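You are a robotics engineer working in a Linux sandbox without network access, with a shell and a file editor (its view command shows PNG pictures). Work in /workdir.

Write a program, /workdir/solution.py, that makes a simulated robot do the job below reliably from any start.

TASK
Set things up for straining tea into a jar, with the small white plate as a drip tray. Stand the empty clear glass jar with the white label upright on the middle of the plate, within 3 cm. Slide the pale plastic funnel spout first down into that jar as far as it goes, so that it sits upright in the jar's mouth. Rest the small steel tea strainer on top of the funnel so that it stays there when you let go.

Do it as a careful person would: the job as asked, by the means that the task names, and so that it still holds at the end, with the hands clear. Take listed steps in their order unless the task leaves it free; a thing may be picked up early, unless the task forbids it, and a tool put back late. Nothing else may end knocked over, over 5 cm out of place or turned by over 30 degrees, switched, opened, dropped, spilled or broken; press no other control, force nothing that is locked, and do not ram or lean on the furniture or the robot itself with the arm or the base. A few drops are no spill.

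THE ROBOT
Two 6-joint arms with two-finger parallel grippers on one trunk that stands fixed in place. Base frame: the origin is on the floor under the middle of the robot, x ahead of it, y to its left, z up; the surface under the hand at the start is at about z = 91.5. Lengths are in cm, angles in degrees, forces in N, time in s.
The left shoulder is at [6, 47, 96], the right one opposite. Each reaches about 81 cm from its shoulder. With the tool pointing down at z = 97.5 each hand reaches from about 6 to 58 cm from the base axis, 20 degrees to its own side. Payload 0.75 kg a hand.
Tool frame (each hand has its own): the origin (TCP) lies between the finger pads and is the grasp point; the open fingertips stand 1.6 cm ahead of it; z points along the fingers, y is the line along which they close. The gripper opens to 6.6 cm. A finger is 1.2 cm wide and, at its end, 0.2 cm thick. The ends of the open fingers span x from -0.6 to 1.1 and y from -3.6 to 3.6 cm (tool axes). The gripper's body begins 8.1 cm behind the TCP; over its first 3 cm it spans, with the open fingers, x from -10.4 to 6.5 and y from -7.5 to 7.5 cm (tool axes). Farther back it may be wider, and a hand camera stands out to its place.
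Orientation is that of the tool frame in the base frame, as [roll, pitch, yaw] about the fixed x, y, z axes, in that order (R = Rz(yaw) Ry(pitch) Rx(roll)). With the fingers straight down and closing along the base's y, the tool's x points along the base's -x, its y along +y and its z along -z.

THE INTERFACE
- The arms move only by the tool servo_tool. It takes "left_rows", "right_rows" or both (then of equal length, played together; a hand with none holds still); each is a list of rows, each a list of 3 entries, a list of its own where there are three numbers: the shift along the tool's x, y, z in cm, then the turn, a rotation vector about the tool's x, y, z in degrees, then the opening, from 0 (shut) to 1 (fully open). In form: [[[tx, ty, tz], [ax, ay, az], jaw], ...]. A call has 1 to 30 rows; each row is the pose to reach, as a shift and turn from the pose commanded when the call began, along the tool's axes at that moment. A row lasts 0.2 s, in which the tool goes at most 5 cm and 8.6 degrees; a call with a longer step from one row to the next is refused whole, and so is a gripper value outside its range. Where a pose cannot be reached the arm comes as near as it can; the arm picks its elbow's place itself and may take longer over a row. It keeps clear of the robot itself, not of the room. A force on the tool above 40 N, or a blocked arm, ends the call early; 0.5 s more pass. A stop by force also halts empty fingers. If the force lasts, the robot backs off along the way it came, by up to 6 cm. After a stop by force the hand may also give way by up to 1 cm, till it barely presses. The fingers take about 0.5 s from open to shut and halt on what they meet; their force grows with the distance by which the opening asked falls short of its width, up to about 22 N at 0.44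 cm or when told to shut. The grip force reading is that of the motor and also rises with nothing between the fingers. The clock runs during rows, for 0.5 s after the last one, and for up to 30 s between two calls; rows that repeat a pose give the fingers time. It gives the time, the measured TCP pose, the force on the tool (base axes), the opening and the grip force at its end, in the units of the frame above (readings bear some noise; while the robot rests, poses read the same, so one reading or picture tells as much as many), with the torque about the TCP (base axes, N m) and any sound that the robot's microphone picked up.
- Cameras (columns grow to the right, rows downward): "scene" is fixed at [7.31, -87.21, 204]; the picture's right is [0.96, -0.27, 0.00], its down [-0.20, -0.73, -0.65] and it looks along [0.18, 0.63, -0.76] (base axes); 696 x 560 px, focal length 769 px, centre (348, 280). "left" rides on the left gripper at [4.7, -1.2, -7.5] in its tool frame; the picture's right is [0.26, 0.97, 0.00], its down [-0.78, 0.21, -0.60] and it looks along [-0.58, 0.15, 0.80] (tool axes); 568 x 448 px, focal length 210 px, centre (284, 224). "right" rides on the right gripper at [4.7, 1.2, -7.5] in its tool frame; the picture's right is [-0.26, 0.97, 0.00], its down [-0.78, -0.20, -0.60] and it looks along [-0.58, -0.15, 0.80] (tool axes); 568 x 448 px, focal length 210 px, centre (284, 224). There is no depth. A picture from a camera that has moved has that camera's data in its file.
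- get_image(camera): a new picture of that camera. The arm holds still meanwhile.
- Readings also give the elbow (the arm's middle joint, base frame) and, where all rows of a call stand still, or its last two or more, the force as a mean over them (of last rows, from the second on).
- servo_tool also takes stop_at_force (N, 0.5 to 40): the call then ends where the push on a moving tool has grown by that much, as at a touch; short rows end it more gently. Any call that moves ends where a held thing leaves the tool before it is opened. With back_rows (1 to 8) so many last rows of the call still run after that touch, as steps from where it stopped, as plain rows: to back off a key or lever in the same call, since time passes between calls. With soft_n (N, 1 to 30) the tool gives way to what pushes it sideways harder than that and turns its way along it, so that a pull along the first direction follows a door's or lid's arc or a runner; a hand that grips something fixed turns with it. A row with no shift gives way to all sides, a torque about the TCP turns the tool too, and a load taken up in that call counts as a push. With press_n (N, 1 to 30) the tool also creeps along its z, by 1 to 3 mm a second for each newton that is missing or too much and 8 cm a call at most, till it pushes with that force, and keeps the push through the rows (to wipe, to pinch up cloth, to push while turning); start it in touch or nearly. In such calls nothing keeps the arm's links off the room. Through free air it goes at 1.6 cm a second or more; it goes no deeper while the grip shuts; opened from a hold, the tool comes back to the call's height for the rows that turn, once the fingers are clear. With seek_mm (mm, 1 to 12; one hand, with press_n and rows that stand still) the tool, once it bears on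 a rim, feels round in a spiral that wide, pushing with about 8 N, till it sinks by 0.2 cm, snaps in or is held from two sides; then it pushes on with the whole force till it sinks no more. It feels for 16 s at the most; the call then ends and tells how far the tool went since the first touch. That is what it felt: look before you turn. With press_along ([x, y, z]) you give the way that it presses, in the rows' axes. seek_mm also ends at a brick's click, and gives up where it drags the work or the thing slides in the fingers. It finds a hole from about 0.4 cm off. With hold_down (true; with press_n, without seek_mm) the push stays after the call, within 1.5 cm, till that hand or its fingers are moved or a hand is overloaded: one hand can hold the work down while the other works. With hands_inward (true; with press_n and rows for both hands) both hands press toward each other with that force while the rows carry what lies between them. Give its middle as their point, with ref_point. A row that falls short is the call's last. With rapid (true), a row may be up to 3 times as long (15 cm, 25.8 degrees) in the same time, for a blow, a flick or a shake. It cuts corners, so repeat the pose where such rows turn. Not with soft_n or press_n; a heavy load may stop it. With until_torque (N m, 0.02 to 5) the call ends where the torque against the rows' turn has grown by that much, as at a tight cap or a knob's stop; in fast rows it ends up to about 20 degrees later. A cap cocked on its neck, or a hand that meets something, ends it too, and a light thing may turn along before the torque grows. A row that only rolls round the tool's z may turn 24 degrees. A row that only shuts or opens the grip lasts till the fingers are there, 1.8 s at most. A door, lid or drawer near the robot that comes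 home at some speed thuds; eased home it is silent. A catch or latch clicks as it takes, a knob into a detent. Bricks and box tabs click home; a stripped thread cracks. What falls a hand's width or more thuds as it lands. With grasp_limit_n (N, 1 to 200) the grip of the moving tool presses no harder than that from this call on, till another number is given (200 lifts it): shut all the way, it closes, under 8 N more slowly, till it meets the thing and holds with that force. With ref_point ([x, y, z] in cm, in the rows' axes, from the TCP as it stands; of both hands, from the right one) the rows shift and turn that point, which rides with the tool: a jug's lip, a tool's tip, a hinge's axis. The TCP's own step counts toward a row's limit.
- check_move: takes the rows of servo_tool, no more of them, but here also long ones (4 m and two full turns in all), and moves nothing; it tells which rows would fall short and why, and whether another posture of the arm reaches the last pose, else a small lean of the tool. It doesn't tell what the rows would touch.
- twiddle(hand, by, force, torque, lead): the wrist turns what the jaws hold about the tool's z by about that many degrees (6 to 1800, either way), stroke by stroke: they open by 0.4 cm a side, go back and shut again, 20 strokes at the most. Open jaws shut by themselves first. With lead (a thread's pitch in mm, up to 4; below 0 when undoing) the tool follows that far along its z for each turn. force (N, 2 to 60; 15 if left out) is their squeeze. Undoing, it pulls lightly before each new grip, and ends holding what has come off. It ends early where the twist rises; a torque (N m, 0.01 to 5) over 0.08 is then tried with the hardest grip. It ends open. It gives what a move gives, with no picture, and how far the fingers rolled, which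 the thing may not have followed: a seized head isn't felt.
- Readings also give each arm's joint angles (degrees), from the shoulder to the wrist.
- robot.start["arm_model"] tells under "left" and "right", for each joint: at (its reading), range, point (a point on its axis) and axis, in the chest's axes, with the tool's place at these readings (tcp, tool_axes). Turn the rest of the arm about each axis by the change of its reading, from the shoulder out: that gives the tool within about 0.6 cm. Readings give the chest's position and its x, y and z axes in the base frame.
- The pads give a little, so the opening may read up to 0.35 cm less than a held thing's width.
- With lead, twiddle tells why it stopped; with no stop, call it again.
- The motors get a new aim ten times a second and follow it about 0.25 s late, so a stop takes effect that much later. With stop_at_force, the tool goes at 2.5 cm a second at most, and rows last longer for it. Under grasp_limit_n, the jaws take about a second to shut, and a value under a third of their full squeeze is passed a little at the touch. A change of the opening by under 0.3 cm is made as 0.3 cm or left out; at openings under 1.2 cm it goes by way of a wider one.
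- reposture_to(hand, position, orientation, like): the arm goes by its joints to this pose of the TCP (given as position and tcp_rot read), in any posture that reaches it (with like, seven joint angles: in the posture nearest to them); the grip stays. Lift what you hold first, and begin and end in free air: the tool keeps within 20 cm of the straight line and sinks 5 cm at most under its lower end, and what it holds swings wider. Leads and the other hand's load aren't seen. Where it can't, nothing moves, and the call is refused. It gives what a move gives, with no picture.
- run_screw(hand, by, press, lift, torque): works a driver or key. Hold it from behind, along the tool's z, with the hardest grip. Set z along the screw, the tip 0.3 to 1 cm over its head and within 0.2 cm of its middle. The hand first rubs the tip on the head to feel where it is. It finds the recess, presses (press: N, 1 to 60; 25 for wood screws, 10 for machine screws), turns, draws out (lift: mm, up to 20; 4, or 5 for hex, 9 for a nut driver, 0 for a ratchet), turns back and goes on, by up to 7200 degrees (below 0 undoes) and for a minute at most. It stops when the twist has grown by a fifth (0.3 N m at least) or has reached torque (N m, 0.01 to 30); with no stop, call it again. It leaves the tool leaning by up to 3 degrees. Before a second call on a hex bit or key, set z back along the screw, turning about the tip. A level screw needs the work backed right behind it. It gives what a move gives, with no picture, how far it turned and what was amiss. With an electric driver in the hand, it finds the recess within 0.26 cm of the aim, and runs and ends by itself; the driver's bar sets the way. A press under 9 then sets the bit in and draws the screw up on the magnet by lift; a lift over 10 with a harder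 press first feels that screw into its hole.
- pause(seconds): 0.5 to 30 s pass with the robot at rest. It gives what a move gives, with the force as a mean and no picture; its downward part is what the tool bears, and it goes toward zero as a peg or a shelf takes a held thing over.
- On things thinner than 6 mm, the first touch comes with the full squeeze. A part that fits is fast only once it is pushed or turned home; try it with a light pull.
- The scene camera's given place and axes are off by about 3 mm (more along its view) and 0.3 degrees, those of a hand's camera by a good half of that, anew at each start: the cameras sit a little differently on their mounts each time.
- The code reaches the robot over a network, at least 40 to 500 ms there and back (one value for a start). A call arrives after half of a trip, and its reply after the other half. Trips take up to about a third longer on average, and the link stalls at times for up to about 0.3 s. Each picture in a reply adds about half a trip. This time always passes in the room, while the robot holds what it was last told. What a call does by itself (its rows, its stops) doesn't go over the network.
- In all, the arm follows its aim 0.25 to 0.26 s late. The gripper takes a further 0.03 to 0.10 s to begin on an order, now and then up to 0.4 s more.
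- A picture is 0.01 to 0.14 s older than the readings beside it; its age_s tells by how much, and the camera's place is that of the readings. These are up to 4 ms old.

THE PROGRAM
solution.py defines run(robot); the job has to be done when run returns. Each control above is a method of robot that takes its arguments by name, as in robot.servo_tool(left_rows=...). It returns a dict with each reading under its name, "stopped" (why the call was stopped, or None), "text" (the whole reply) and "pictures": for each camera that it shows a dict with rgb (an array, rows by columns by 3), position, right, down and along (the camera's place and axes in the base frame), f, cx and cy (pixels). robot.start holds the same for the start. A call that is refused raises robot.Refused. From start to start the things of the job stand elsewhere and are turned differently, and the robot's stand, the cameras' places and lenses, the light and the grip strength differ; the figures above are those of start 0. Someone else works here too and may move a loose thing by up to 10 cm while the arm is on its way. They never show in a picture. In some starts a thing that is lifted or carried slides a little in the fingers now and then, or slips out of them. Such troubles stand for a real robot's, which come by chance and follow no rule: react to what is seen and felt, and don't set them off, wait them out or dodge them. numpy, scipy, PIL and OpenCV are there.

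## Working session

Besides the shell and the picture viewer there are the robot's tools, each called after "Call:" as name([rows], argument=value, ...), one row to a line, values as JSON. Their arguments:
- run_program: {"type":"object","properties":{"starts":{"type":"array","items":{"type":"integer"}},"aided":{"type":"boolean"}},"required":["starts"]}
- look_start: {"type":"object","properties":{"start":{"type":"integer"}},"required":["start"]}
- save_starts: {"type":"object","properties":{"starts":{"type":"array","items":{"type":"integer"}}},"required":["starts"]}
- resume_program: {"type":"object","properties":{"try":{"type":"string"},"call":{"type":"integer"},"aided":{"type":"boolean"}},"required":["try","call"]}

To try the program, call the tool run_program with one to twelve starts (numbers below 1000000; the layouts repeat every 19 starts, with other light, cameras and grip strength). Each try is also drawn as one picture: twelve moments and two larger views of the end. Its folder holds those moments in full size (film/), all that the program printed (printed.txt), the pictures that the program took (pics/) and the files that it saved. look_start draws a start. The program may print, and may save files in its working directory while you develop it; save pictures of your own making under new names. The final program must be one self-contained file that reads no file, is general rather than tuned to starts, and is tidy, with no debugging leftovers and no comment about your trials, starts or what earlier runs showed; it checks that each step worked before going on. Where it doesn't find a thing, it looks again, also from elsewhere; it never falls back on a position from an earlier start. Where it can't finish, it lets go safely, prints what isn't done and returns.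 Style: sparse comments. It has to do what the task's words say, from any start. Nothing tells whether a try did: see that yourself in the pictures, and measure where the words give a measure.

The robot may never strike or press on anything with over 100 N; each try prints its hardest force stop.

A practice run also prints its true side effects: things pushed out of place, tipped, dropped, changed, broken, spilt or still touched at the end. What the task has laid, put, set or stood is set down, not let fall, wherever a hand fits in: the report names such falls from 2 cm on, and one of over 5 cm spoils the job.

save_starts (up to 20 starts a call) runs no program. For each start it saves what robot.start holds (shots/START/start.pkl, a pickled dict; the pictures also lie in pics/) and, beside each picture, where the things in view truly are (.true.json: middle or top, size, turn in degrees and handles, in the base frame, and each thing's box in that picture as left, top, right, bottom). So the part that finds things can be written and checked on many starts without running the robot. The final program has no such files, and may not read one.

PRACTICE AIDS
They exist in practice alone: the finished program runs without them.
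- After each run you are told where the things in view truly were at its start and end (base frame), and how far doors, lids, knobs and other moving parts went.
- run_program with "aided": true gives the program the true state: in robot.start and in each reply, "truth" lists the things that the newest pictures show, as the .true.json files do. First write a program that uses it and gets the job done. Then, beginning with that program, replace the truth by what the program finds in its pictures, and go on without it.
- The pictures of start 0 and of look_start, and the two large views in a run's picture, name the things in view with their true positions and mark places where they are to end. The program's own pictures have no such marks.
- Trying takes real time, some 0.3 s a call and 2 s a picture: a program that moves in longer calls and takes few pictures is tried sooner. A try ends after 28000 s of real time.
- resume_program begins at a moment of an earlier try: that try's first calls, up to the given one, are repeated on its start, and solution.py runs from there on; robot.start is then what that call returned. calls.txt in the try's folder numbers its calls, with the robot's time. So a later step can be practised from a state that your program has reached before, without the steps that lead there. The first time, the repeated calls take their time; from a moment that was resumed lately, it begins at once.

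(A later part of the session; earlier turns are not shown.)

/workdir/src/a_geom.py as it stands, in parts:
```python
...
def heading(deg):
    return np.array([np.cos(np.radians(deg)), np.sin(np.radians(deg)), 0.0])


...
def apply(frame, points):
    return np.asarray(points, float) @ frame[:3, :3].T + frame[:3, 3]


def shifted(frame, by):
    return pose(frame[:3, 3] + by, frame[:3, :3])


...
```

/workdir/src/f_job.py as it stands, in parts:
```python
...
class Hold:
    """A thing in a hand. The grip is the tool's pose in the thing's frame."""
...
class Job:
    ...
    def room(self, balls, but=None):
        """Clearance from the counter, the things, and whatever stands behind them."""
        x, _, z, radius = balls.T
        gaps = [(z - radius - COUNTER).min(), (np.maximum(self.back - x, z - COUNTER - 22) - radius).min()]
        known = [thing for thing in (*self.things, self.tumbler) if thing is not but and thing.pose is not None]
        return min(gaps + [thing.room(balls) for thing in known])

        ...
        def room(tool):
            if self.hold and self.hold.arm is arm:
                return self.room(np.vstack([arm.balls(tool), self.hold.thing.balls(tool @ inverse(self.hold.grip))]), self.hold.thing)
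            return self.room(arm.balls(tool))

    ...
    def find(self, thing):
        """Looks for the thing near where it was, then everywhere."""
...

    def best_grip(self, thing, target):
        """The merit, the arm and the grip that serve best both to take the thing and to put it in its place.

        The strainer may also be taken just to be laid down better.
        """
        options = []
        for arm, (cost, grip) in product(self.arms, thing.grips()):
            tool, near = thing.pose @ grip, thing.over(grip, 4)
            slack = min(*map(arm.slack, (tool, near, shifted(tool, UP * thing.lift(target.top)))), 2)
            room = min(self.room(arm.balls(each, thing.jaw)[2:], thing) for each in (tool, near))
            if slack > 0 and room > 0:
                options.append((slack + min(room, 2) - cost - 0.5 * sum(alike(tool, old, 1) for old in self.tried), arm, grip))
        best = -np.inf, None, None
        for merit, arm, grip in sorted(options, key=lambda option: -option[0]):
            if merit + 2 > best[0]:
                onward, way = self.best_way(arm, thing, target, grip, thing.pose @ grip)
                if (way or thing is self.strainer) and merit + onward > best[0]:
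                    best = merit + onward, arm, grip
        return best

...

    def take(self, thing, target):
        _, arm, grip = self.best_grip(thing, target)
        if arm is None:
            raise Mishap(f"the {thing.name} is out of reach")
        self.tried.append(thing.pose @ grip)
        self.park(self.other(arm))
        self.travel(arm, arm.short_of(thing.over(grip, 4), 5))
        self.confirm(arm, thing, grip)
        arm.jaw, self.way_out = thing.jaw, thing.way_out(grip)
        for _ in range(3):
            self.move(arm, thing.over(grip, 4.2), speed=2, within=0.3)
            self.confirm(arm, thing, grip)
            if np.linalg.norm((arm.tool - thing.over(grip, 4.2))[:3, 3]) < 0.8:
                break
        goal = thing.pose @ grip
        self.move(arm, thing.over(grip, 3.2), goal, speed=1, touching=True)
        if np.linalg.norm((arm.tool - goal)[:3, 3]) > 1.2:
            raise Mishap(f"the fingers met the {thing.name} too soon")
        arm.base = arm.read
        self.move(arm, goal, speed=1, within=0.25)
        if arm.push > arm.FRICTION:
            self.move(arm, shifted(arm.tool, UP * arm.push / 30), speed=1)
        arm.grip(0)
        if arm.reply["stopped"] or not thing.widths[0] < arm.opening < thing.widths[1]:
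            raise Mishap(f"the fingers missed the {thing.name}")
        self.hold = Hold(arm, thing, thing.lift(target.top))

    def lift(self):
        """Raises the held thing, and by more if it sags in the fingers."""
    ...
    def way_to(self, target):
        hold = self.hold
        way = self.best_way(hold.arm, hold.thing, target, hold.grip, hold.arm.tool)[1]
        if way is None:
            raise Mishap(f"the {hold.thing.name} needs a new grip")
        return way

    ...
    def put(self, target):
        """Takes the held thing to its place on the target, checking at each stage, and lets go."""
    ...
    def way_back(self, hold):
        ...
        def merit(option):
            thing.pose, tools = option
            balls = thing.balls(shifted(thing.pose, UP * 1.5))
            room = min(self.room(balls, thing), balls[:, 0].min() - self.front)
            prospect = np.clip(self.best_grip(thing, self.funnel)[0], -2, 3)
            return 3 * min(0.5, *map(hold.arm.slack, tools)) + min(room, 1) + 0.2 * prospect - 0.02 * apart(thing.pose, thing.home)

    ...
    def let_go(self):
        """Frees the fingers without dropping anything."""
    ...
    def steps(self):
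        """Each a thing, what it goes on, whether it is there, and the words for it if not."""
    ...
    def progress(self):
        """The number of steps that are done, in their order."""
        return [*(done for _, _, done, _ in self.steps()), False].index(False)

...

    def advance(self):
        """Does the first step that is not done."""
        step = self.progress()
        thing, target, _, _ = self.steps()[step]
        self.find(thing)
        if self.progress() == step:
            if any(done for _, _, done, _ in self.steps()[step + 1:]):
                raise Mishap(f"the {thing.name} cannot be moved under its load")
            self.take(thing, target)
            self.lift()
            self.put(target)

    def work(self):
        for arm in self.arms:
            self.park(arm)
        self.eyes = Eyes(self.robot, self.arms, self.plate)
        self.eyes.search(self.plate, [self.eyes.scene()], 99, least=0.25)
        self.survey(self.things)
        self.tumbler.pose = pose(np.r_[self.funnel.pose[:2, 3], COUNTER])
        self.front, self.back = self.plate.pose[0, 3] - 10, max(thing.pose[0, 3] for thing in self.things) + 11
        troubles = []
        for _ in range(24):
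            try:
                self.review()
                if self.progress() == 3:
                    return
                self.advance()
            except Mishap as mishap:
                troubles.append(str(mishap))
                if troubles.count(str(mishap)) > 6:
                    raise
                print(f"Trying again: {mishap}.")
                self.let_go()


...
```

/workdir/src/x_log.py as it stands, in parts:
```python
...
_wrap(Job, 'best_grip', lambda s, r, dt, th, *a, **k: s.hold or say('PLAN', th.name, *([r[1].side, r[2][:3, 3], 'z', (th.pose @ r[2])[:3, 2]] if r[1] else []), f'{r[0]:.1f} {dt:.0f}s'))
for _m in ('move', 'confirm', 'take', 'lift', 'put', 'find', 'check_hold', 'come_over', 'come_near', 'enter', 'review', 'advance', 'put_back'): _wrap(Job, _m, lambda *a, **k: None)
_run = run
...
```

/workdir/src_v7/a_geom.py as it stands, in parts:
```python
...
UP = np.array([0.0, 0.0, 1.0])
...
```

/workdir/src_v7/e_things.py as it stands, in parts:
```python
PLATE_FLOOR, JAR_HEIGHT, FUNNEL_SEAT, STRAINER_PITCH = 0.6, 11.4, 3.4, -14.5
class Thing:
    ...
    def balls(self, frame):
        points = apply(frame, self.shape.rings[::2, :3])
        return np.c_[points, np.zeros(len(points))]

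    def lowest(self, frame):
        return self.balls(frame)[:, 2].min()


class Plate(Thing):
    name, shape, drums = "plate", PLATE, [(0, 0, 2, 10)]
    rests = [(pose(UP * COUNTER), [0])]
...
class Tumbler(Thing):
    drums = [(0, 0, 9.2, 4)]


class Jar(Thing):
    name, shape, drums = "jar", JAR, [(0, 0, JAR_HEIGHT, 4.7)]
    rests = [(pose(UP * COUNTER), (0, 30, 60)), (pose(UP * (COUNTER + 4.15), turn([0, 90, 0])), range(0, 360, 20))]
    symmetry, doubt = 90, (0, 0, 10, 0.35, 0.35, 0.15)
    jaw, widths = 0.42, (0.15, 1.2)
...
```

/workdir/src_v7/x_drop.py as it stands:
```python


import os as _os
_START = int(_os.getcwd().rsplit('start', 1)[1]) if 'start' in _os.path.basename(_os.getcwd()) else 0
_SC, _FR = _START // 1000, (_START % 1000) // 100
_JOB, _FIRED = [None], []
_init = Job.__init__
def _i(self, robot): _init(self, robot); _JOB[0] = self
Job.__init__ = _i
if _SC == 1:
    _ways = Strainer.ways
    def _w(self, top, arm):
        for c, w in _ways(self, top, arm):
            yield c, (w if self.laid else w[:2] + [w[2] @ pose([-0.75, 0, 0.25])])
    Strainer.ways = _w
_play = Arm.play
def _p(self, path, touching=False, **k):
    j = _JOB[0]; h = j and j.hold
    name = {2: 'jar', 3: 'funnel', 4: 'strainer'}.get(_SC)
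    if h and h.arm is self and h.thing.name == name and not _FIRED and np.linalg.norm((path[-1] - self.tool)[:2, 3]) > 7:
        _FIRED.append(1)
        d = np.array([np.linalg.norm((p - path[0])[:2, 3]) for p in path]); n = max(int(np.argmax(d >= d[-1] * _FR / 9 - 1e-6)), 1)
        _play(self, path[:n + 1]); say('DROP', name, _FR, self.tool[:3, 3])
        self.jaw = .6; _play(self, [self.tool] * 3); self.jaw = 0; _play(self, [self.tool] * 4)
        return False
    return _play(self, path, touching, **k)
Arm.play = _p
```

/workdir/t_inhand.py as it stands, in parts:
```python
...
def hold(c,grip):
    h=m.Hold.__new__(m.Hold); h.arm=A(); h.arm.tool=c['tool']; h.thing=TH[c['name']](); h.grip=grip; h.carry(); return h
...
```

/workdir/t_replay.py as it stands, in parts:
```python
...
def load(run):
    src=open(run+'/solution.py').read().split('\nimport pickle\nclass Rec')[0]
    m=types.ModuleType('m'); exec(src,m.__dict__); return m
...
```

```bash
cd /workdir; python3 - <<'E'
p='src/f_job.py'; s=open(p).read()
def rep(a,b):
    global s
    assert s.count(a)==1,a
    s=s.replace(a,b)
old=s[s.index("    def advance("):s.index("    def work(")]
rep(old,'''    def unload(self, thing):
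        """Takes the funnel back to its tumbler, or the strainer to the counter."""
        self.find(thing)
        self.take(thing, self.tumbler if thing is self.funnel else self.funnel)
        self.hold.lift += 2
        self.lift()
        self.hold.origin = self.way_to(self.tumbler)[-1] if thing is self.funnel else thing.home
        self.let_go()

    def advance(self):
        """Does the first step that is not done, or takes off what is in the way of that."""
        step = self.progress()
        thing, target, _, _ = self.steps()[step]
        self.find(thing)
        if self.progress() != step:
            return
        loads = list(takewhile(lambda later: later[1].bears(later[0]), self.steps()[step + 1:]))
        if loads:
            self.unload(loads[-1][0])
        else:
            self.take(thing, target)
            self.lift()
            self.put(target)

''')
rep("for _ in range(24):","for _ in range(30):")
rep("if troubles.count(str(mishap)) > 6:","if troubles.count(str(mishap)) > 8:")
open(p,'w').write(s)

p='src/e_things.py'; s=open(p).read()
rep('''    def lowest(self, frame):
        return self.balls(frame)[:, 2].min()
''','''    def lowest(self, frame):
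        return self.balls(frame)[:, 2].min()

    def bears(self, load):
        return self.askew < 35 and self.room(load.balls(load.pose)) < -0.8
''')
rep('''    drums = [(0, 0, 9.2, 4)]
''','''    drums = [(0, 0, 9.2, 4)]

    @property
    def top(self):
        """Where a jar's mouth would be that held the funnel as high."""
        return apply(self.pose, (14.8 - FUNNEL_SEAT) * UP)
''')
open(p,'w').write(s)
E
grep -n "askew" src/e_things.py | head -20
```

```text
20:    def askew(self):
26:        return self.lost or self.askew > 6
30:        return np.maximum(self.doubt, (2, 2, 2, 0, 0, 0.25)) if self.askew > 6 else np.array(self.doubt)
60:        return self.askew < 35 and self.room(load.balls(load.pose)) < -0.8
92:        return 4.8 + self.askew / 14
121:        return self.askew < 35 and tip[2] < -3 and np.linalg.norm(tip[:2]) < 4.2
128:        for towards, side, lean in product(range(0, 360, 20), (-90, 90), (10, 20, 30) if self.askew < 30 else range(-45, 50, 15)):
157:            if self.askew < 90:
```

```bash
cd /workdir; sed -i 's/self.room(load.balls(load.pose)) < -0.8/self.room(load.balls(load.pose)) < -0.5/' src/e_things.py
cat >> src/x_drop.py <<'E'
if _SC in (5, 6):
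    _jways, _steps = Jar.ways, Job.steps
    def _jw(self, top, arm):
        return _jways(self, top + (0 if self.laid else 2.8) * heading(_FR * 40), arm)
    Jar.ways = _jw
    def _st(self):
        s = _steps(self)
        if self.jar.laid == 1 and not (self.funnel if _SC == 5 else self.strainer).laid:
            s[0] = (*s[0][:2], True, s[0][3])
        return s
    Job.steps = _st
E
sed -i "s/'come_near', /'come_near', 'unload', /" src/x_log.py
./mk.sh drop; python3 -c "
for s in (5108,5402,6203,6705,5707): print(s, s%19)"
```

```text
1363 solution.py
5108 16
5402 6
6203 9
6705 17
5707 7
```

Call:
run_program(starts=[28,17,5108,5402,6203,6705], aided=true)

```text
start 28: the program ran to its end; ended at 285 s after 126 calls; force stops 0; side effects: none; picture: runs/046_start28/film.png
truly, at the start (base frame, cm): glass jar middle [47.2, 17.6, 96.7], turned 179.0 degrees; side plate middle [41.0, 0.0, 92.0], turned -90.0 degrees; funnel middle [46.0, -18.0, 99.0], turned -90.0 degrees; tea strainer middle [35.2, 25.5, 93.4], turned -96.0 degrees; front left ring knob middle [31.4, -45.2, 81.2], turned to 0.0 degrees (shut 0.0, open 180.0); front right ring knob middle [31.4, -52.4, 81.2], turned to 0.0 degrees (shut 0.0, open 180.0); rear left ring knob middle [31.4, -59.6, 81.2], turned to 0.0 degrees (shut 0.0, open 180.0); tumbler middle [46.0, -18.0, 95.6], turned -90.0 degrees; rear right ring knob middle [31.4, -66.8, 81.2], turned to 0.0 degrees (shut 0.0, open 180.0); blender plug middle [56.2, 5.7, 92.7], turned -58.0 degrees; scouring sponge middle [53.0, 31.0, 92.4]; tomato middle [60.4, 27.4, 95.4], turned 110.0 degrees; oven heat knob middle [31.4, -74.0, 81.2], turned to 0.0 degrees (shut 0.0, open 220.0); cooling rack middle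 [67.8, -64.7, 95.7], turned -90.0 degrees
truly, at the end (base frame, cm): glass jar middle [41.2, 0.2, 97.3], turned 152.0 degrees; side plate middle [41.0, 0.0, 92.0], turned -90.0 degrees; funnel middle [41.1, 0.7, 99.6], turned -75.0 degrees; glass jar top [41.2, 0.2, 92.0], turned 152.0 degrees; tea strainer middle [39.9, 3.9, 106.8], turned -70.0 degrees; rear left ring knob middle [31.4, -59.6, 81.2], turned to 0.0 degrees (shut 0.0, open 180.0); rear right ring knob middle [31.4, -66.8, 81.2], turned to 0.0 degrees (shut 0.0, open 180.0); front right ring knob middle [31.4, -52.4, 81.2], turned to 0.0 degrees (shut 0.0, open 180.0); oven heat knob middle [31.4, -74.0, 81.2], turned to 0.0 degrees (shut 0.0, open 220.0); front left ring knob middle [31.4, -45.2, 81.2], turned to 0.0 degrees (shut 0.0, open 180.0); oven lamp knob middle [31.4, -81.2, 81.2], turned to 0.0 degrees (shut 0.0, open 60.0)
truly, parts that move: front left ring knob turns from 0 (shut) to 180 (open) degrees: 0 at the start, 0 to 0 on the way, 0 at the end; front right ring knob turns from 0 (shut) to 180 (open) degrees: 0 at the start, 0 to 0 on the way, 0 at the end; rear left ring knob turns from 0 (shut) to 180 (open) degrees: 0 at the start, 0 to 0 on the way, 0 at the end; rear right ring knob turns from 0 (shut) to 180 (open) degrees: 0 at the start, 0 to 0 on the way, 0 at the end; oven heat knob turns from 0 (shut) to 220 (open) degrees: 0 at the start, 0 to 0 on the way, 0 at the end; oven lamp knob turns from 0 (shut) to 60 (open) degrees: 0 at the start, 0 to 0 on the way, 0 at the end; utensil drawer slides from 0 (shut) to 370 (open) mm: 0 at the start, 0 to 0 on the way, 0 at the end; blender button slides from 0 (shut) to 2 (open) mm: -0 at the start, -0 to -0 on the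 way, -0 at the end
tilts [0, 0, 5, 18]

start 17: the program ran to its end; ended at 415 s after 166 calls; force stops 0; side effects: none; picture: runs/046_start17/film.png
truly, at the start (base frame, cm): glass jar middle [52.0, 17.1, 96.7], turned -96.0 degrees; side plate middle [46.0, 0.0, 92.0], turned -90.0 degrees; funnel middle [51.0, -18.0, 99.0], turned -90.0 degrees; tea strainer middle [40.3, 27.4, 93.4], turned -99.0 degrees; front left ring knob middle [36.4, -45.2, 81.2], turned to 0.0 degrees (shut 0.0, open 180.0); front right ring knob middle [36.4, -52.4, 81.2], turned to 0.0 degrees (shut 0.0, open 180.0); rear left ring knob middle [36.4, -59.6, 81.2], turned to 0.0 degrees (shut 0.0, open 180.0); scouring sponge middle [58.0, 31.0, 92.4]; rear right ring knob middle [36.4, -66.8, 81.2], turned to 0.0 degrees (shut 0.0, open 180.0); tumbler middle [51.0, -18.0, 95.6], turned -90.0 degrees; apricot middle [64.3, 31.6, 94.9], turned -90.0 degrees; tomato middle [67.0, 35.8, 95.5], turned 160.0 degrees; oven heat knob middle [36.4, -74.0, 81.2], turned to 0.0 degrees (shut 0.0, open 220.0)
truly, at the end (base frame, cm): glass jar middle [45.3, -0.4, 97.3], turned -126.0 degrees; side plate middle [46.0, 0.0, 92.0], turned -90.0 degrees; funnel middle [45.5, -0.6, 99.6], turned -94.0 degrees; glass jar top [45.3, -0.4, 92.0], turned -126.0 degrees; tea strainer middle [43.5, 3.3, 106.4], turned -69.0 degrees; rear left ring knob middle [36.4, -59.6, 81.2], turned to 0.0 degrees (shut 0.0, open 180.0); rear right ring knob middle [36.4, -66.8, 81.2], turned to 0.0 degrees (shut 0.0, open 180.0); front right ring knob middle [36.4, -52.4, 81.2], turned to 0.0 degrees (shut 0.0, open 180.0); oven heat knob middle [36.4, -74.0, 81.2], turned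 to 0.0 degrees (shut 0.0, open 220.0); front left ring knob middle [36.4, -45.2, 81.2], turned to 0.0 degrees (shut 0.0, open 180.0); oven lamp knob middle [36.4, -81.2, 81.2], turned to 0.0 degrees (shut 0.0, open 60.0)
truly, parts that move: front left ring knob turns from 0 (shut) to 180 (open) degrees: 0 at the start, 0 to 0 on the way, 0 at the end; front right ring knob turns from 0 (shut) to 180 (open) degrees: 0 at the start, 0 to 0 on the way, 0 at the end; rear left ring knob turns from 0 (shut) to 180 (open) degrees: 0 at the start, 0 to 0 on the way, 0 at the end; rear right ring knob turns from 0 (shut) to 180 (open) degrees: 0 at the start, 0 to 0 on the way, 0 at the end; oven heat knob turns from 0 (shut) to 220 (open) degrees: 0 at the start, 0 to 0 on the way, 0 at the end; oven lamp knob turns from 0 (shut) to 60 (open) degrees: 0 at the start, 0 to 0 on the way, 0 at the end; utensil drawer slides from 0 (shut) to 370 (open) mm: 0 at the start, 0 to 0 on the way, 0 at the end; blender button slides from 0 (shut) to 2 (open) mm: -0 at the start, -0 to -0 on the way, -0 at the end
Trying again: the strainer needs a new grip.
tilts [0, 0, 3, 12]

start 5108: the program ran to its end; ended at 277 s after 138 calls; force stops 0; side effects: none; picture: runs/046_start5108/film.png
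truly, at the start (base frame, cm): glass jar middle [41.4, 21.4, 96.7], turned 15.0 degrees; side plate middle [36.0, 5.0, 92.0], turned -90.0 degrees; funnel middle [41.0, -13.0, 99.0], turned -90.0 degrees; glass jar top [41.4, 21.4, 91.4], turned 15.0 degrees; tea strainer middle [29.2, 28.3, 93.4], turned 100.0 degrees; scouring sponge middle [48.0, 36.0, 92.4]; blender plug middle [51.2, 10.7, 92.7], turned -58.0 degrees; tomato middle [55.4, 32.4, 95.4], turned 110.0 degrees; cooling rack middle [62.8, -59.7, 95.7], turned -90.0 degrees; tomato middle [65.7, 19.0, 112.0], turned 61.0 degrees; apricot middle [54.3, 36.6, 94.9], turned -90.0 degrees; tomato middle [66.0, 25.2, 112.2], turned 9.0 degrees; rye loaf middle [65.0, -59.6, 103.0]; lime middle [59.6, 26.2, 96.0], turned -89.0 degrees; enamel pan middle [63.1, -51.7, 94.9], turned 88.0 degrees; tumbler middle [41.0, -13.0, 95.6], turned -90.0 degrees
truly, at the end (base frame, cm): glass jar middle [38.0, 6.8, 97.3], turned 19.0 degrees; side plate middle [36.0, 5.0, 92.0], turned -90.0 degrees; funnel middle [38.1, 6.8, 99.6], turned -100.0 degrees; glass jar top [38.0, 6.8, 92.0], turned 19.0 degrees; tea strainer middle [29.2, 28.3, 93.4], turned 100.0 degrees; rear right ring knob middle [26.4, -61.8, 81.2], turned to 0.0 degrees (shut 0.0, open 180.0); rear left ring knob middle [26.4, -54.6, 81.2], turned to 0.0 degrees (shut 0.0, open 180.0); oven heat knob middle [26.4, -69.0, 81.2], turned to 0.0 degrees (shut 0.0, open 220.0); front right ring knob middle [26.4, -47.4, 81.2], turned to 0.0 degrees (shut 0.0, open 180.0); oven lamp knob middle [26.4, -76.2, 81.2], turned to 0.0 degrees (shut 0.0, open 60.0); front left ring knob middle [26.4, -40.2, 81.2], turned to 0.0 degrees (shut 0.0, open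 180.0); scouring sponge middle [48.0, 36.0, 92.4]
truly, parts that move: cutlery drawer slides from 0 (shut) to 370 (open) mm: 0 at the start, 0 to 0 on the way, 0 at the end; front left ring knob turns from 0 (shut) to 180 (open) degrees: 0 at the start, 0 to 0 on the way, 0 at the end; front right ring knob turns from 0 (shut) to 180 (open) degrees: 0 at the start, 0 to 0 on the way, 0 at the end; blender button slides from 0 (shut) to 2 (open) mm: -0 at the start, -0 to -0 on the way, -0 at the end; utensil drawer slides from 0 (shut) to 370 (open) mm: 0 at the start, 0 to 0 on the way, 0 at the end; rear left ring knob turns from 0 (shut) to 180 (open) degrees: 0 at the start, 0 to 0 on the way, 0 at the end; rear right ring knob turns from 0 (shut) to 180 (open) degrees: 0 at the start, 0 to 0 on the way, 0 at the end; oven heat knob turns from 0 (shut) to 220 (open) degrees: 0 at the start, 0 to 0 on the way, 0 at the end
Trying again: the funnel is out of reach.
Trying again: the funnel is out of reach.
Trying again: the funnel is out of reach.
Trying again: the funnel is out of reach.
Trying again: the funnel is out of reach.
Trying again: the funnel is out of reach.
Trying again: the funnel is out of reach.
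Trying again: the funnel is out of reach.
Stopping: the funnel is out of reach.
Not done: the jar does not stand on the middle of the plate.
Not done: the strainer does not rest on the upright funnel.
tilts [0, 0, 0, 0]

start 5402: the program ran to its end; ended at 505 s after 231 calls; force stops 0; side effects: none; picture: runs/046_start5402/film.png
truly, at the start (base frame, cm): glass jar middle [45.3, 7.4, 96.7], turned 174.0 degrees; side plate middle [41.0, -10.0, 92.0], turned -90.0 degrees; funnel middle [46.0, -28.0, 99.0], turned -90.0 degrees; glass jar top [45.3, 7.4, 91.4], turned 174.0 degrees; tea strainer middle [33.5, 17.6, 93.4], turned -93.0 degrees; tumbler middle [46.0, -28.0, 95.6], turned -90.0 degrees; salt lid middle [62.8, -21.2, 104.8], turned -142.0 degrees; teapot lid middle [57.8, 61.6, 92.5], turned -80.0 degrees; blender plug middle [56.2, -4.3, 92.7], turned -58.0 degrees; salt canister middle [62.8, -21.2, 98.1], turned -142.0 degrees; scouring sponge middle [53.0, 21.0, 92.4]
truly, at the end (base frame, cm): glass jar middle [40.5, -12.3, 97.3], turned 121.0 degrees; side plate middle [41.0, -10.0, 92.0], turned -90.0 degrees; funnel middle [40.2, -12.1, 99.6], turned -84.0 degrees; glass jar top [40.5, -12.3, 92.0], turned 121.0 degrees; tea strainer middle [38.3, -8.7, 106.7], turned -60.0 degrees; front right ring knob middle [31.4, -62.4, 81.2], turned to 0.0 degrees (shut 0.0, open 180.0); front left ring knob middle [31.4, -55.2, 81.2], turned to 0.0 degrees (shut 0.0, open 180.0); rear left ring knob middle [31.4, -69.6, 81.2], turned to 0.0 degrees (shut 0.0, open 180.0); rear right ring knob middle [31.4, -76.8, 81.2], turned to 0.0 degrees (shut 0.0, open 180.0); oven heat knob middle [31.4, -84.0, 81.2],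 turned to 0.0 degrees (shut 0.0, open 220.0); oven lamp knob middle [31.4, -91.2, 81.2], turned to 0.0 degrees (shut 0.0, open 60.0); teapot lid middle [57.8, 61.6, 92.5], turned -80.0 degrees
truly, parts that move: front right ring knob turns from 0 (shut) to 180 (open) degrees: 0 at the start, 0 to 0 on the way, 0 at the end; front left ring knob turns from 0 (shut) to 180 (open) degrees: 0 at the start, 0 to 0 on the way, 0 at the end; rear left ring knob turns from 0 (shut) to 180 (open) degrees: 0 at the start, 0 to 0 on the way, 0 at the end; rear right ring knob turns from 0 (shut) to 180 (open) degrees: 0 at the start, 0 to 0 on the way, 0 at the end; oven heat knob turns from 0 (shut) to 220 (open) degrees: 0 at the start, 0 to 0 on the way, 0 at the end; oven lamp knob turns from 0 (shut) to 60 (open) degrees: 0 at the start, 0 to 0 on the way, 0 at the end; utensil drawer slides from 0 (shut) to 370 (open) mm: 0 at the start, 0 to 0 on the way, 0 at the end; blender button slides from 0 (shut) to 2 (open) mm: -0 at the start, -0 to -0 on the way, -0 at the end
Trying again: the jar slipped.
Trying again: the jar slipped.
tilts [0, 0, 3, 17]

start 6203: the program ran to its end; ended at 627 s after 292 calls; force stops 0; side effects: none; picture: runs/046_start6203/film.png
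truly, at the start (base frame, cm): glass jar middle [47.2, 17.6, 96.7], turned 179.0 degrees; side plate middle [41.0, 0.0, 92.0], turned -90.0 degrees; funnel middle [46.0, -18.0, 99.0], turned -90.0 degrees; glass jar top [47.2, 17.6, 91.4], turned 179.0 degrees; tea strainer middle [35.2, 25.5, 93.4], turned -96.0 degrees; front left ring knob middle [31.4, -45.2, 81.2], turned to 0.0 degrees (shut 0.0, open 180.0); front right ring knob middle [31.4, -52.4, 81.2], turned to 0.0 degrees (shut 0.0, open 180.0); scouring sponge middle [53.0, 31.0, 92.4]; rear left ring knob middle [31.4, -59.6, 81.2], turned to 0.0 degrees (shut 0.0, open 180.0); blender plug middle [56.2, 5.7, 92.7], turned -58.0 degrees; tomato middle [60.4, 27.4, 95.4], turned 110.0 degrees; tumbler middle [46.0, -18.0, 95.6], turned -90.0 degrees; apricot middle [59.3, 31.6, 94.9], turned -90.0 degrees; rear right ring knob middle [31.4, -66.8, 81.2], turned to 0.0 degrees (shut 0.0, open 180.0); tomato middle [70.7, 14.0, 112.0], turned 61.0 degrees; tomato middle [71.0, 20.2, 112.2], turned 9.0 degrees
truly, at the end (base frame, cm): glass jar middle [41.0, -0.3, 97.3], turned 175.0 degrees; side plate middle [41.0, 0.0, 92.0], turned -90.0 degrees; funnel middle [40.8, -0.3, 99.6], turned -102.0 degrees; glass jar top [41.0, -0.3, 92.0], turned 175.0 degrees; tea strainer middle [37.8, 2.1, 106.6], turned -42.0 degrees; rear left ring knob middle [31.4, -59.6, 81.2], turned to 0.0 degrees (shut 0.0, open 180.0); rear right ring knob middle [31.4, -66.8, 81.2], turned to 0.0 degrees (shut 0.0, open 180.0); front right ring knob middle [31.4, -52.4, 81.2], turned to 0.0 degrees (shut 0.0, open 180.0); oven heat knob middle [31.4, -74.0, 81.2], turned to 0.0 degrees (shut 0.0, open 220.0); front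 left ring knob middle [31.4, -45.2, 81.2], turned to 0.0 degrees (shut 0.0, open 180.0); oven lamp knob middle [31.4, -81.2, 81.2], turned to 0.0 degrees (shut 0.0, open 60.0)
truly, parts that move: front left ring knob turns from 0 (shut) to 180 (open) degrees: 0 at the start, 0 to 0 on the way, 0 at the end; front right ring knob turns from 0 (shut) to 180 (open) degrees: 0 at the start, 0 to 0 on the way, 0 at the end; rear left ring knob turns from 0 (shut) to 180 (open) degrees: 0 at the start, 0 to 0 on the way, 0 at the end; rear right ring knob turns from 0 (shut) to 180 (open) degrees: 0 at the start, 0 to 0 on the way, 0 at the end; oven heat knob turns from 0 (shut) to 220 (open) degrees: 0 at the start, 0 to 0 on the way, 0 at the end; oven lamp knob turns from 0 (shut) to 60 (open) degrees: 0 at the start, 0 to 0 on the way, 0 at the end; utensil drawer slides from 0 (shut) to 370 (open) mm: 0 at the start, 0 to 0 on the way, 0 at the end; blender button slides from 0 (shut) to 2 (open) mm: -0 at the start, -0 to -0 on the way, -0 at the end
tilts [0, 0, 2, 15]

start 6705: the program ran to its end; ended at 667 s after 300 calls; force stops 0; side effects: none; picture: runs/046_start6705/film.png
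truly, at the start (base frame, cm): glass jar middle [52.0, 17.1, 96.7], turned -96.0 degrees; side plate middle [46.0, 0.0, 92.0], turned -90.0 degrees; funnel middle [51.0, -18.0, 99.0], turned -90.0 degrees; tea strainer middle [40.3, 27.4, 93.4], turned -99.0 degrees; front left ring knob middle [36.4, -45.2, 81.2], turned to 0.0 degrees (shut 0.0, open 180.0); front right ring knob middle [36.4, -52.4, 81.2], turned to 0.0 degrees (shut 0.0, open 180.0); rear left ring knob middle [36.4, -59.6, 81.2], turned to 0.0 degrees (shut 0.0, open 180.0); rear right ring knob middle [36.4, -66.8, 81.2], turned to 0.0 degrees (shut 0.0, open 180.0); tumbler middle [51.0, -18.0, 95.6], turned -90.0 degrees; oven heat knob middle [36.4, -74.0, 81.2], turned to 0.0 degrees (shut 0.0, open 220.0)
truly, at the end (base frame, cm): glass jar middle [45.8, 0.1, 97.3], turned -49.0 degrees; side plate middle [46.0, 0.0, 92.0], turned -90.0 degrees; funnel middle [45.6, 0.5, 99.6], turned -84.0 degrees; glass jar top [45.8, 0.1, 92.0], turned -49.0 degrees; tea strainer middle [42.8, 3.0, 106.9], turned -50.0 degrees; rear left ring knob middle [36.4, -59.6, 81.2], turned to 0.0 degrees (shut 0.0, open 180.0); rear right ring knob middle [36.4, -66.8, 81.2], turned to 0.0 degrees (shut 0.0, open 180.0); front right ring knob middle [36.4, -52.4, 81.2], turned to 0.0 degrees (shut 0.0, open 180.0); oven heat knob middle [36.4, -74.0, 81.2], turned to 0.0 degrees (shut 0.0, open 220.0); front left ring knob middle [36.4, -45.2, 81.2], turned to 0.0 degrees (shut 0.0, open 180.0); oven lamp knob middle [36.4, -81.2, 81.2], turned to 0.0 degrees (shut 0.0, open 60.0)
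truly, parts that move: front left ring knob turns from 0 (shut) to 180 (open) degrees: 0 at the start, 0 to 0 on the way, 0 at the end; front right ring knob turns from 0 (shut) to 180 (open) degrees: 0 at the start, 0 to 0 on the way, 0 at the end; rear left ring knob turns from 0 (shut) to 180 (open) degrees: 0 at the start, 0 to 0 on the way, 0 at the end; rear right ring knob turns from 0 (shut) to 180 (open) degrees: 0 at the start, 0 to 0 on the way, 0 at the end; oven heat knob turns from 0 (shut) to 220 (open) degrees: 0 at the start, 0 to 0 on the way, 0 at the end; oven lamp knob turns from 0 (shut) to 60 (open) degrees: 0 at the start, 0 to 0 on the way, 0 at the end; utensil drawer slides from 0 (shut) to 370 (open) mm: 0 at the start, 0 to 0 on the way, 0 at the end; blender button slides from 0 (shut) to 2 (open) mm: -0 at the start, -0 to -0 on the way, -0 at the end
tilts [0, 0, 4, 18]
```

```bash
cd /workdir; python3 - <<'E'
p='src/f_job.py'; s=open(p).read()
def rep(a,b):
    global s
    assert s.count(a)==1,a
    s=s.replace(a,b)
old=s[s.index("    def unload("):s.index("    def work(")]
rep(old,'''    def unload(self, thing, target):
        """Takes the thing off the target by the way it came: the funnel back to its tumbler, the strainer to the counter."""
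        self.find(thing)
        self.take(thing, self.tumbler if thing is self.funnel else target, thing.lift(target.top))
        self.lift()
        hold, thing.pose = self.hold, thing.home
        hold.trail, hold.lift = [frame @ hold.grip for frame in self.way_to(target)], thing.lift(target.top)
        hold.origin = self.way_to(self.tumbler)[-1] if thing is self.funnel else thing.home
        self.let_go()

    def advance(self):
        """Does the first step that is not done, or takes off what is in the way of that."""
        step = self.progress()
        (thing, target), *later = [each[:2] for each in self.steps()[step:]]
        self.find(thing)
        if self.progress() != step:
            return
        loads = list(takewhile(lambda pair: pair[1].bears(pair[0]), later))
        if loads:
            self.unload(*loads[-1])
        else:
            self.take(thing, target, thing.lift(target.top))
            self.lift()
            self.put(target)

''')
rep("def best_grip(self, thing, target):","def best_grip(self, thing, target, lift):")
rep("shifted(tool, UP * thing.lift(target.top)))), 2)","shifted(tool, UP * lift))), 2)")
rep('''    def take(self, thing, target):
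        _, arm, grip = self.best_grip(thing, target)''','''    def take(self, thing, target, lift):
        _, arm, grip = self.best_grip(thing, target, lift)''')
rep("self.hold = Hold(arm, thing, thing.lift(target.top))","self.hold = Hold(arm, thing, lift)")
rep("self.best_grip(thing, self.funnel)[0]","self.best_grip(thing, self.funnel, hold.lift)[0]")
open(p,'w').write(s)
E
./mk.sh drop; python3 t_sum.py 046; grep -n "in_hand" runs/046_start17/log.txt runs/046_start28/log.txt | cut -c1-220
```

```text
1364 solution.py
runs/046_start17 maxjar 0 ['come_over the strainer needs a new grip'] F 0 grips ['0.44', '0.58', '1.68', '1.68']
runs/046_start28 maxjar 0 [] F 0 grips ['0.4', '0.42', '1.68']
runs/046_start5108 maxjar 0 ['take the funnel is out of reach', 'take the funnel is out of reach', 'take the funnel is out of reach', 'take the funnel is out of reach', 'take the funnel is out of reach', 'take the funnel is out of reach', 'take the funnel is out of reach', 'take the funnel is out of reach', 'take the funnel is out of reach'] F 0 grips ['0.42', '0.4']
runs/046_start5402 maxjar 3 ['move the jar slipped', 'move the jar slipped'] F 0 grips ['0.48', '0.51', '0.34', '0.33', '0.42', '0.32', '1.69']
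runs/046_start6203 maxjar 0 [] F 0 grips ['0.4', '0.4', '1.68', '1.68', '0.64', '0.4', '0.4', '1.52']
runs/046_start6705 maxjar 1 [] F 2 grips ['0.48', '0.55', '1.66', '1.46', '0.61', '0.42', '0.42', '1.56']
runs/046_start17/log.txt:43:  in_hand True 0.21 [0.21] [0.14, 0.07, 0.12] jar [52.47 17.93 95.64] yaw -7 up [ 0. -2.] ask 2 | d [ 0.78  0.83 -0.37] yaw -94.0 tilt 2
runs/046_start17/log.txt:48:  in_hand True 0.29 [ 0.1  -0.02  0.21] [0.27, 0.06, 0.06] jar [49.74 10.54 97.32] yaw -22 up [2. 1.] ask 2 | d [0.91 0.62 0.22] yaw -100.0 tilt 3
runs/046_start17/log.txt:52:  in_hand True 0.36 [ 0.2  -0.05  0.22] [0.31, 0.36, 0.04] jar [46.51  1.02 94.99] yaw -22 up [-3. -2.] ask 3 | d [ 0.64  0.75 -0.22] yaw -108.0 tilt 4
runs/046_start17/log.txt:80:  in_hand True 0.54 [0.54] [0.54, 0.17, 0.16] funnel [ 51.42 -18.67 116.39] yaw -5 up [ 1. -2.] ask 2 | d [ 0.44 -0.    0.39] yaw -95.0 tilt 2
runs/046_start17/log.txt:85:  in_hand True 1.3 [0.5  0.71 0.09] [1.28, 1.31, 1.29] funnel [ 48.25 -10.89 117.33] yaw 0 up [-2. -5.] ask 5 | d [0.58 0.29 0.36] yaw -95.0 tilt 6
runs/046_start17/log.txt:89:  in_hand True 1.48 [0.64 0.72 0.12] [1.48, 1.5, 1.46] funnel [ 44.33  -1.97 117.67] yaw -0 up [-6. -8.] ask 10 | d [0.56 0.28 0.28] yaw -95.0 tilt 11
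runs/046_start17/log.txt:94:  in_hand True 1.36 [0.55 0.61 0.2 ] [1.36, 1.35, 1.37] funnel [ 45.97  -0.05 108.64] yaw -2 up [-0. -0.] ask 0 | d [0.6  0.38 0.24] yaw -96.0 tilt 1
runs/046_start17/log.txt:123:  in_hand True 0.26 [0.26] [0.26, 0.18, 0.18] strainer [40.13 23.91 98.5 ] yaw -100 up [ 3. 13.] ask 1 | d [0.65 1.18 0.12] yaw -100.0 tilt 1
runs/046_start17/log.txt:128:  in_hand True 0.07 [ 0.03 -0.    0.04] [0.14, 0.37, 0.28] strainer [ 41.87  11.37 104.19] yaw -90 up [ 10. -33.] ask 51 | d [ 0.58  0.89 -0.13] yaw -87.0 tilt 59
runs/046_start17/log.txt:164:  in_hand True 0.27 [0.27] [0.25, 0.25, 0.25] strainer [41.75 25.48 98.64] yaw -79 up [-6. 13.] ask 4 | d [0.56 1.31 0.11] yaw -78.0 tilt 3
runs/046_start17/log.txt:169:  in_hand True 0.31 [0.25 0.01 0.06] [0.29, 0.21, 0.27] strainer [ 42.99  10.89 112.31] yaw -77 up [-1.  8.] ask 7 | d [0.53 1.19 0.25] yaw -76.0 tilt 5
runs/046_start17/log.txt:173:  in_hand True 0.39 [0.24 0.13 0.02] [0.38, 0.15, 0.13] strainer [ 45.66  -0.16 111.24] yaw -79 up [-2.  4.] ask 10 | d [0.56 0.92 0.09] yaw -79.0 tilt 8
runs/046_start17/log.txt:178:  in_hand True 0.4 [0.26 0.13 0.01] [0.41, 0.41, 0.06] strainer [ 45.86  -0.63 107.95] yaw -80 up [-4. -2.] ask 17 | d [0.63 0.87 0.1 ] yaw -80.0 tilt 14
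runs/046_start28/log.txt:39:  in_hand True 0.29 [0.29] [0.26, 0.21, 0.19] jar [47.94 16.35 95.61] yaw -2 up [-3.  3.] ask 4 | d [ 0.06 -0.38  0.29] yaw 179.0 tilt 4
runs/046_start28/log.txt:44:  in_hand True 0.51 [ 0.23 -0.07  0.36] [0.46, 0.38, -0.0] jar [44.81 10.16 96.56] yaw -18 up [-2. -0.] ask 2 | d [-0.11 -0.18  0.15] yaw 168.0 tilt 3
runs/046_start28/log.txt:48:  in_hand True 0.68 [ 0.27 -0.01  0.43] [0.67, 0.42, -0.04] jar [40.78 -0.53 95.63] yaw -26 up [-0.  1.] ask 1 | d [-0.26 -0.37  0.13] yaw 156.0 tilt 1
runs/046_start28/log.txt:76:  in_hand True 0.53 [0.53] [0.34, 0.46, 0.54] funnel [ 46.95 -19.08 116.11] yaw -1 up [  2. -10.] ask 11 | d [0.51 0.05 0.03] yaw -99.0 tilt 8
runs/046_start28/log.txt:81:  in_hand True 1.91 [0.31 0.77 0.83] [1.91, 1.9, 1.91] funnel [ 42.89 -11.26 118.15] yaw 15 up [-5. -4.] ask 7 | d [-0.21 -0.25  0.19] yaw -85.0 tilt 7
runs/046_start28/log.txt:85:  in_hand True 1.74 [0.32 0.68 0.74] [1.72, 1.73, 1.73] funnel [ 39.48  -2.44 118.39] yaw 31 up [-5. -7.] ask 9 | d [-0.25 -0.26  0.17] yaw -70.0 tilt 10
runs/046_start28/log.txt:90:  in_hand True 1.76 [0.38 0.78 0.6 ] [1.73, 1.73, 1.7] funnel [ 40.99   0.04 108.53] yaw 31 up [ 1. -1.] ask 2 | d [-0.31 -0.1   0.23] yaw -73.0 tilt 1
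runs/046_start28/log.txt:119:  in_hand True 0.28 [0.28] [0.27, 0.2, 0.08] strainer [34.47 20.68 98.68] yaw -96 up [ 1. 15.] ask 1 | d [-0.12 -0.06 -0.09] yaw -95.0 tilt 2
runs/046_start28/log.txt:124:  in_hand True 0.28 [0.27 0.01 0.  ] [0.27, 0.28, 0.26] strainer [ 37.6   10.21 112.29] yaw -89 up [ 1. 10.] ask 4 | d [-0.11 -0.2  -0.06] yaw -88.0 tilt 6
runs/046_start28/log.txt:128:  in_hand True 0.39 [0.26 0.11 0.02] [0.38, 0.19, 0.38] strainer [ 41.02   0.22 111.09] yaw -80 up [-1.  1.] ask 13 | d [-0.16  0.12 -0.02] yaw -79.0 tilt 11
runs/046_start28/log.txt:133:  in_hand True 0.47 [0.28 0.16 0.02] [0.43, 0.47, 0.45] strainer [ 41.1   -0.74 108.02] yaw -80 up [-6. -1.] ask 16 | d [-0.14  0.07 -0.17] yaw -80.0 tilt 14
```

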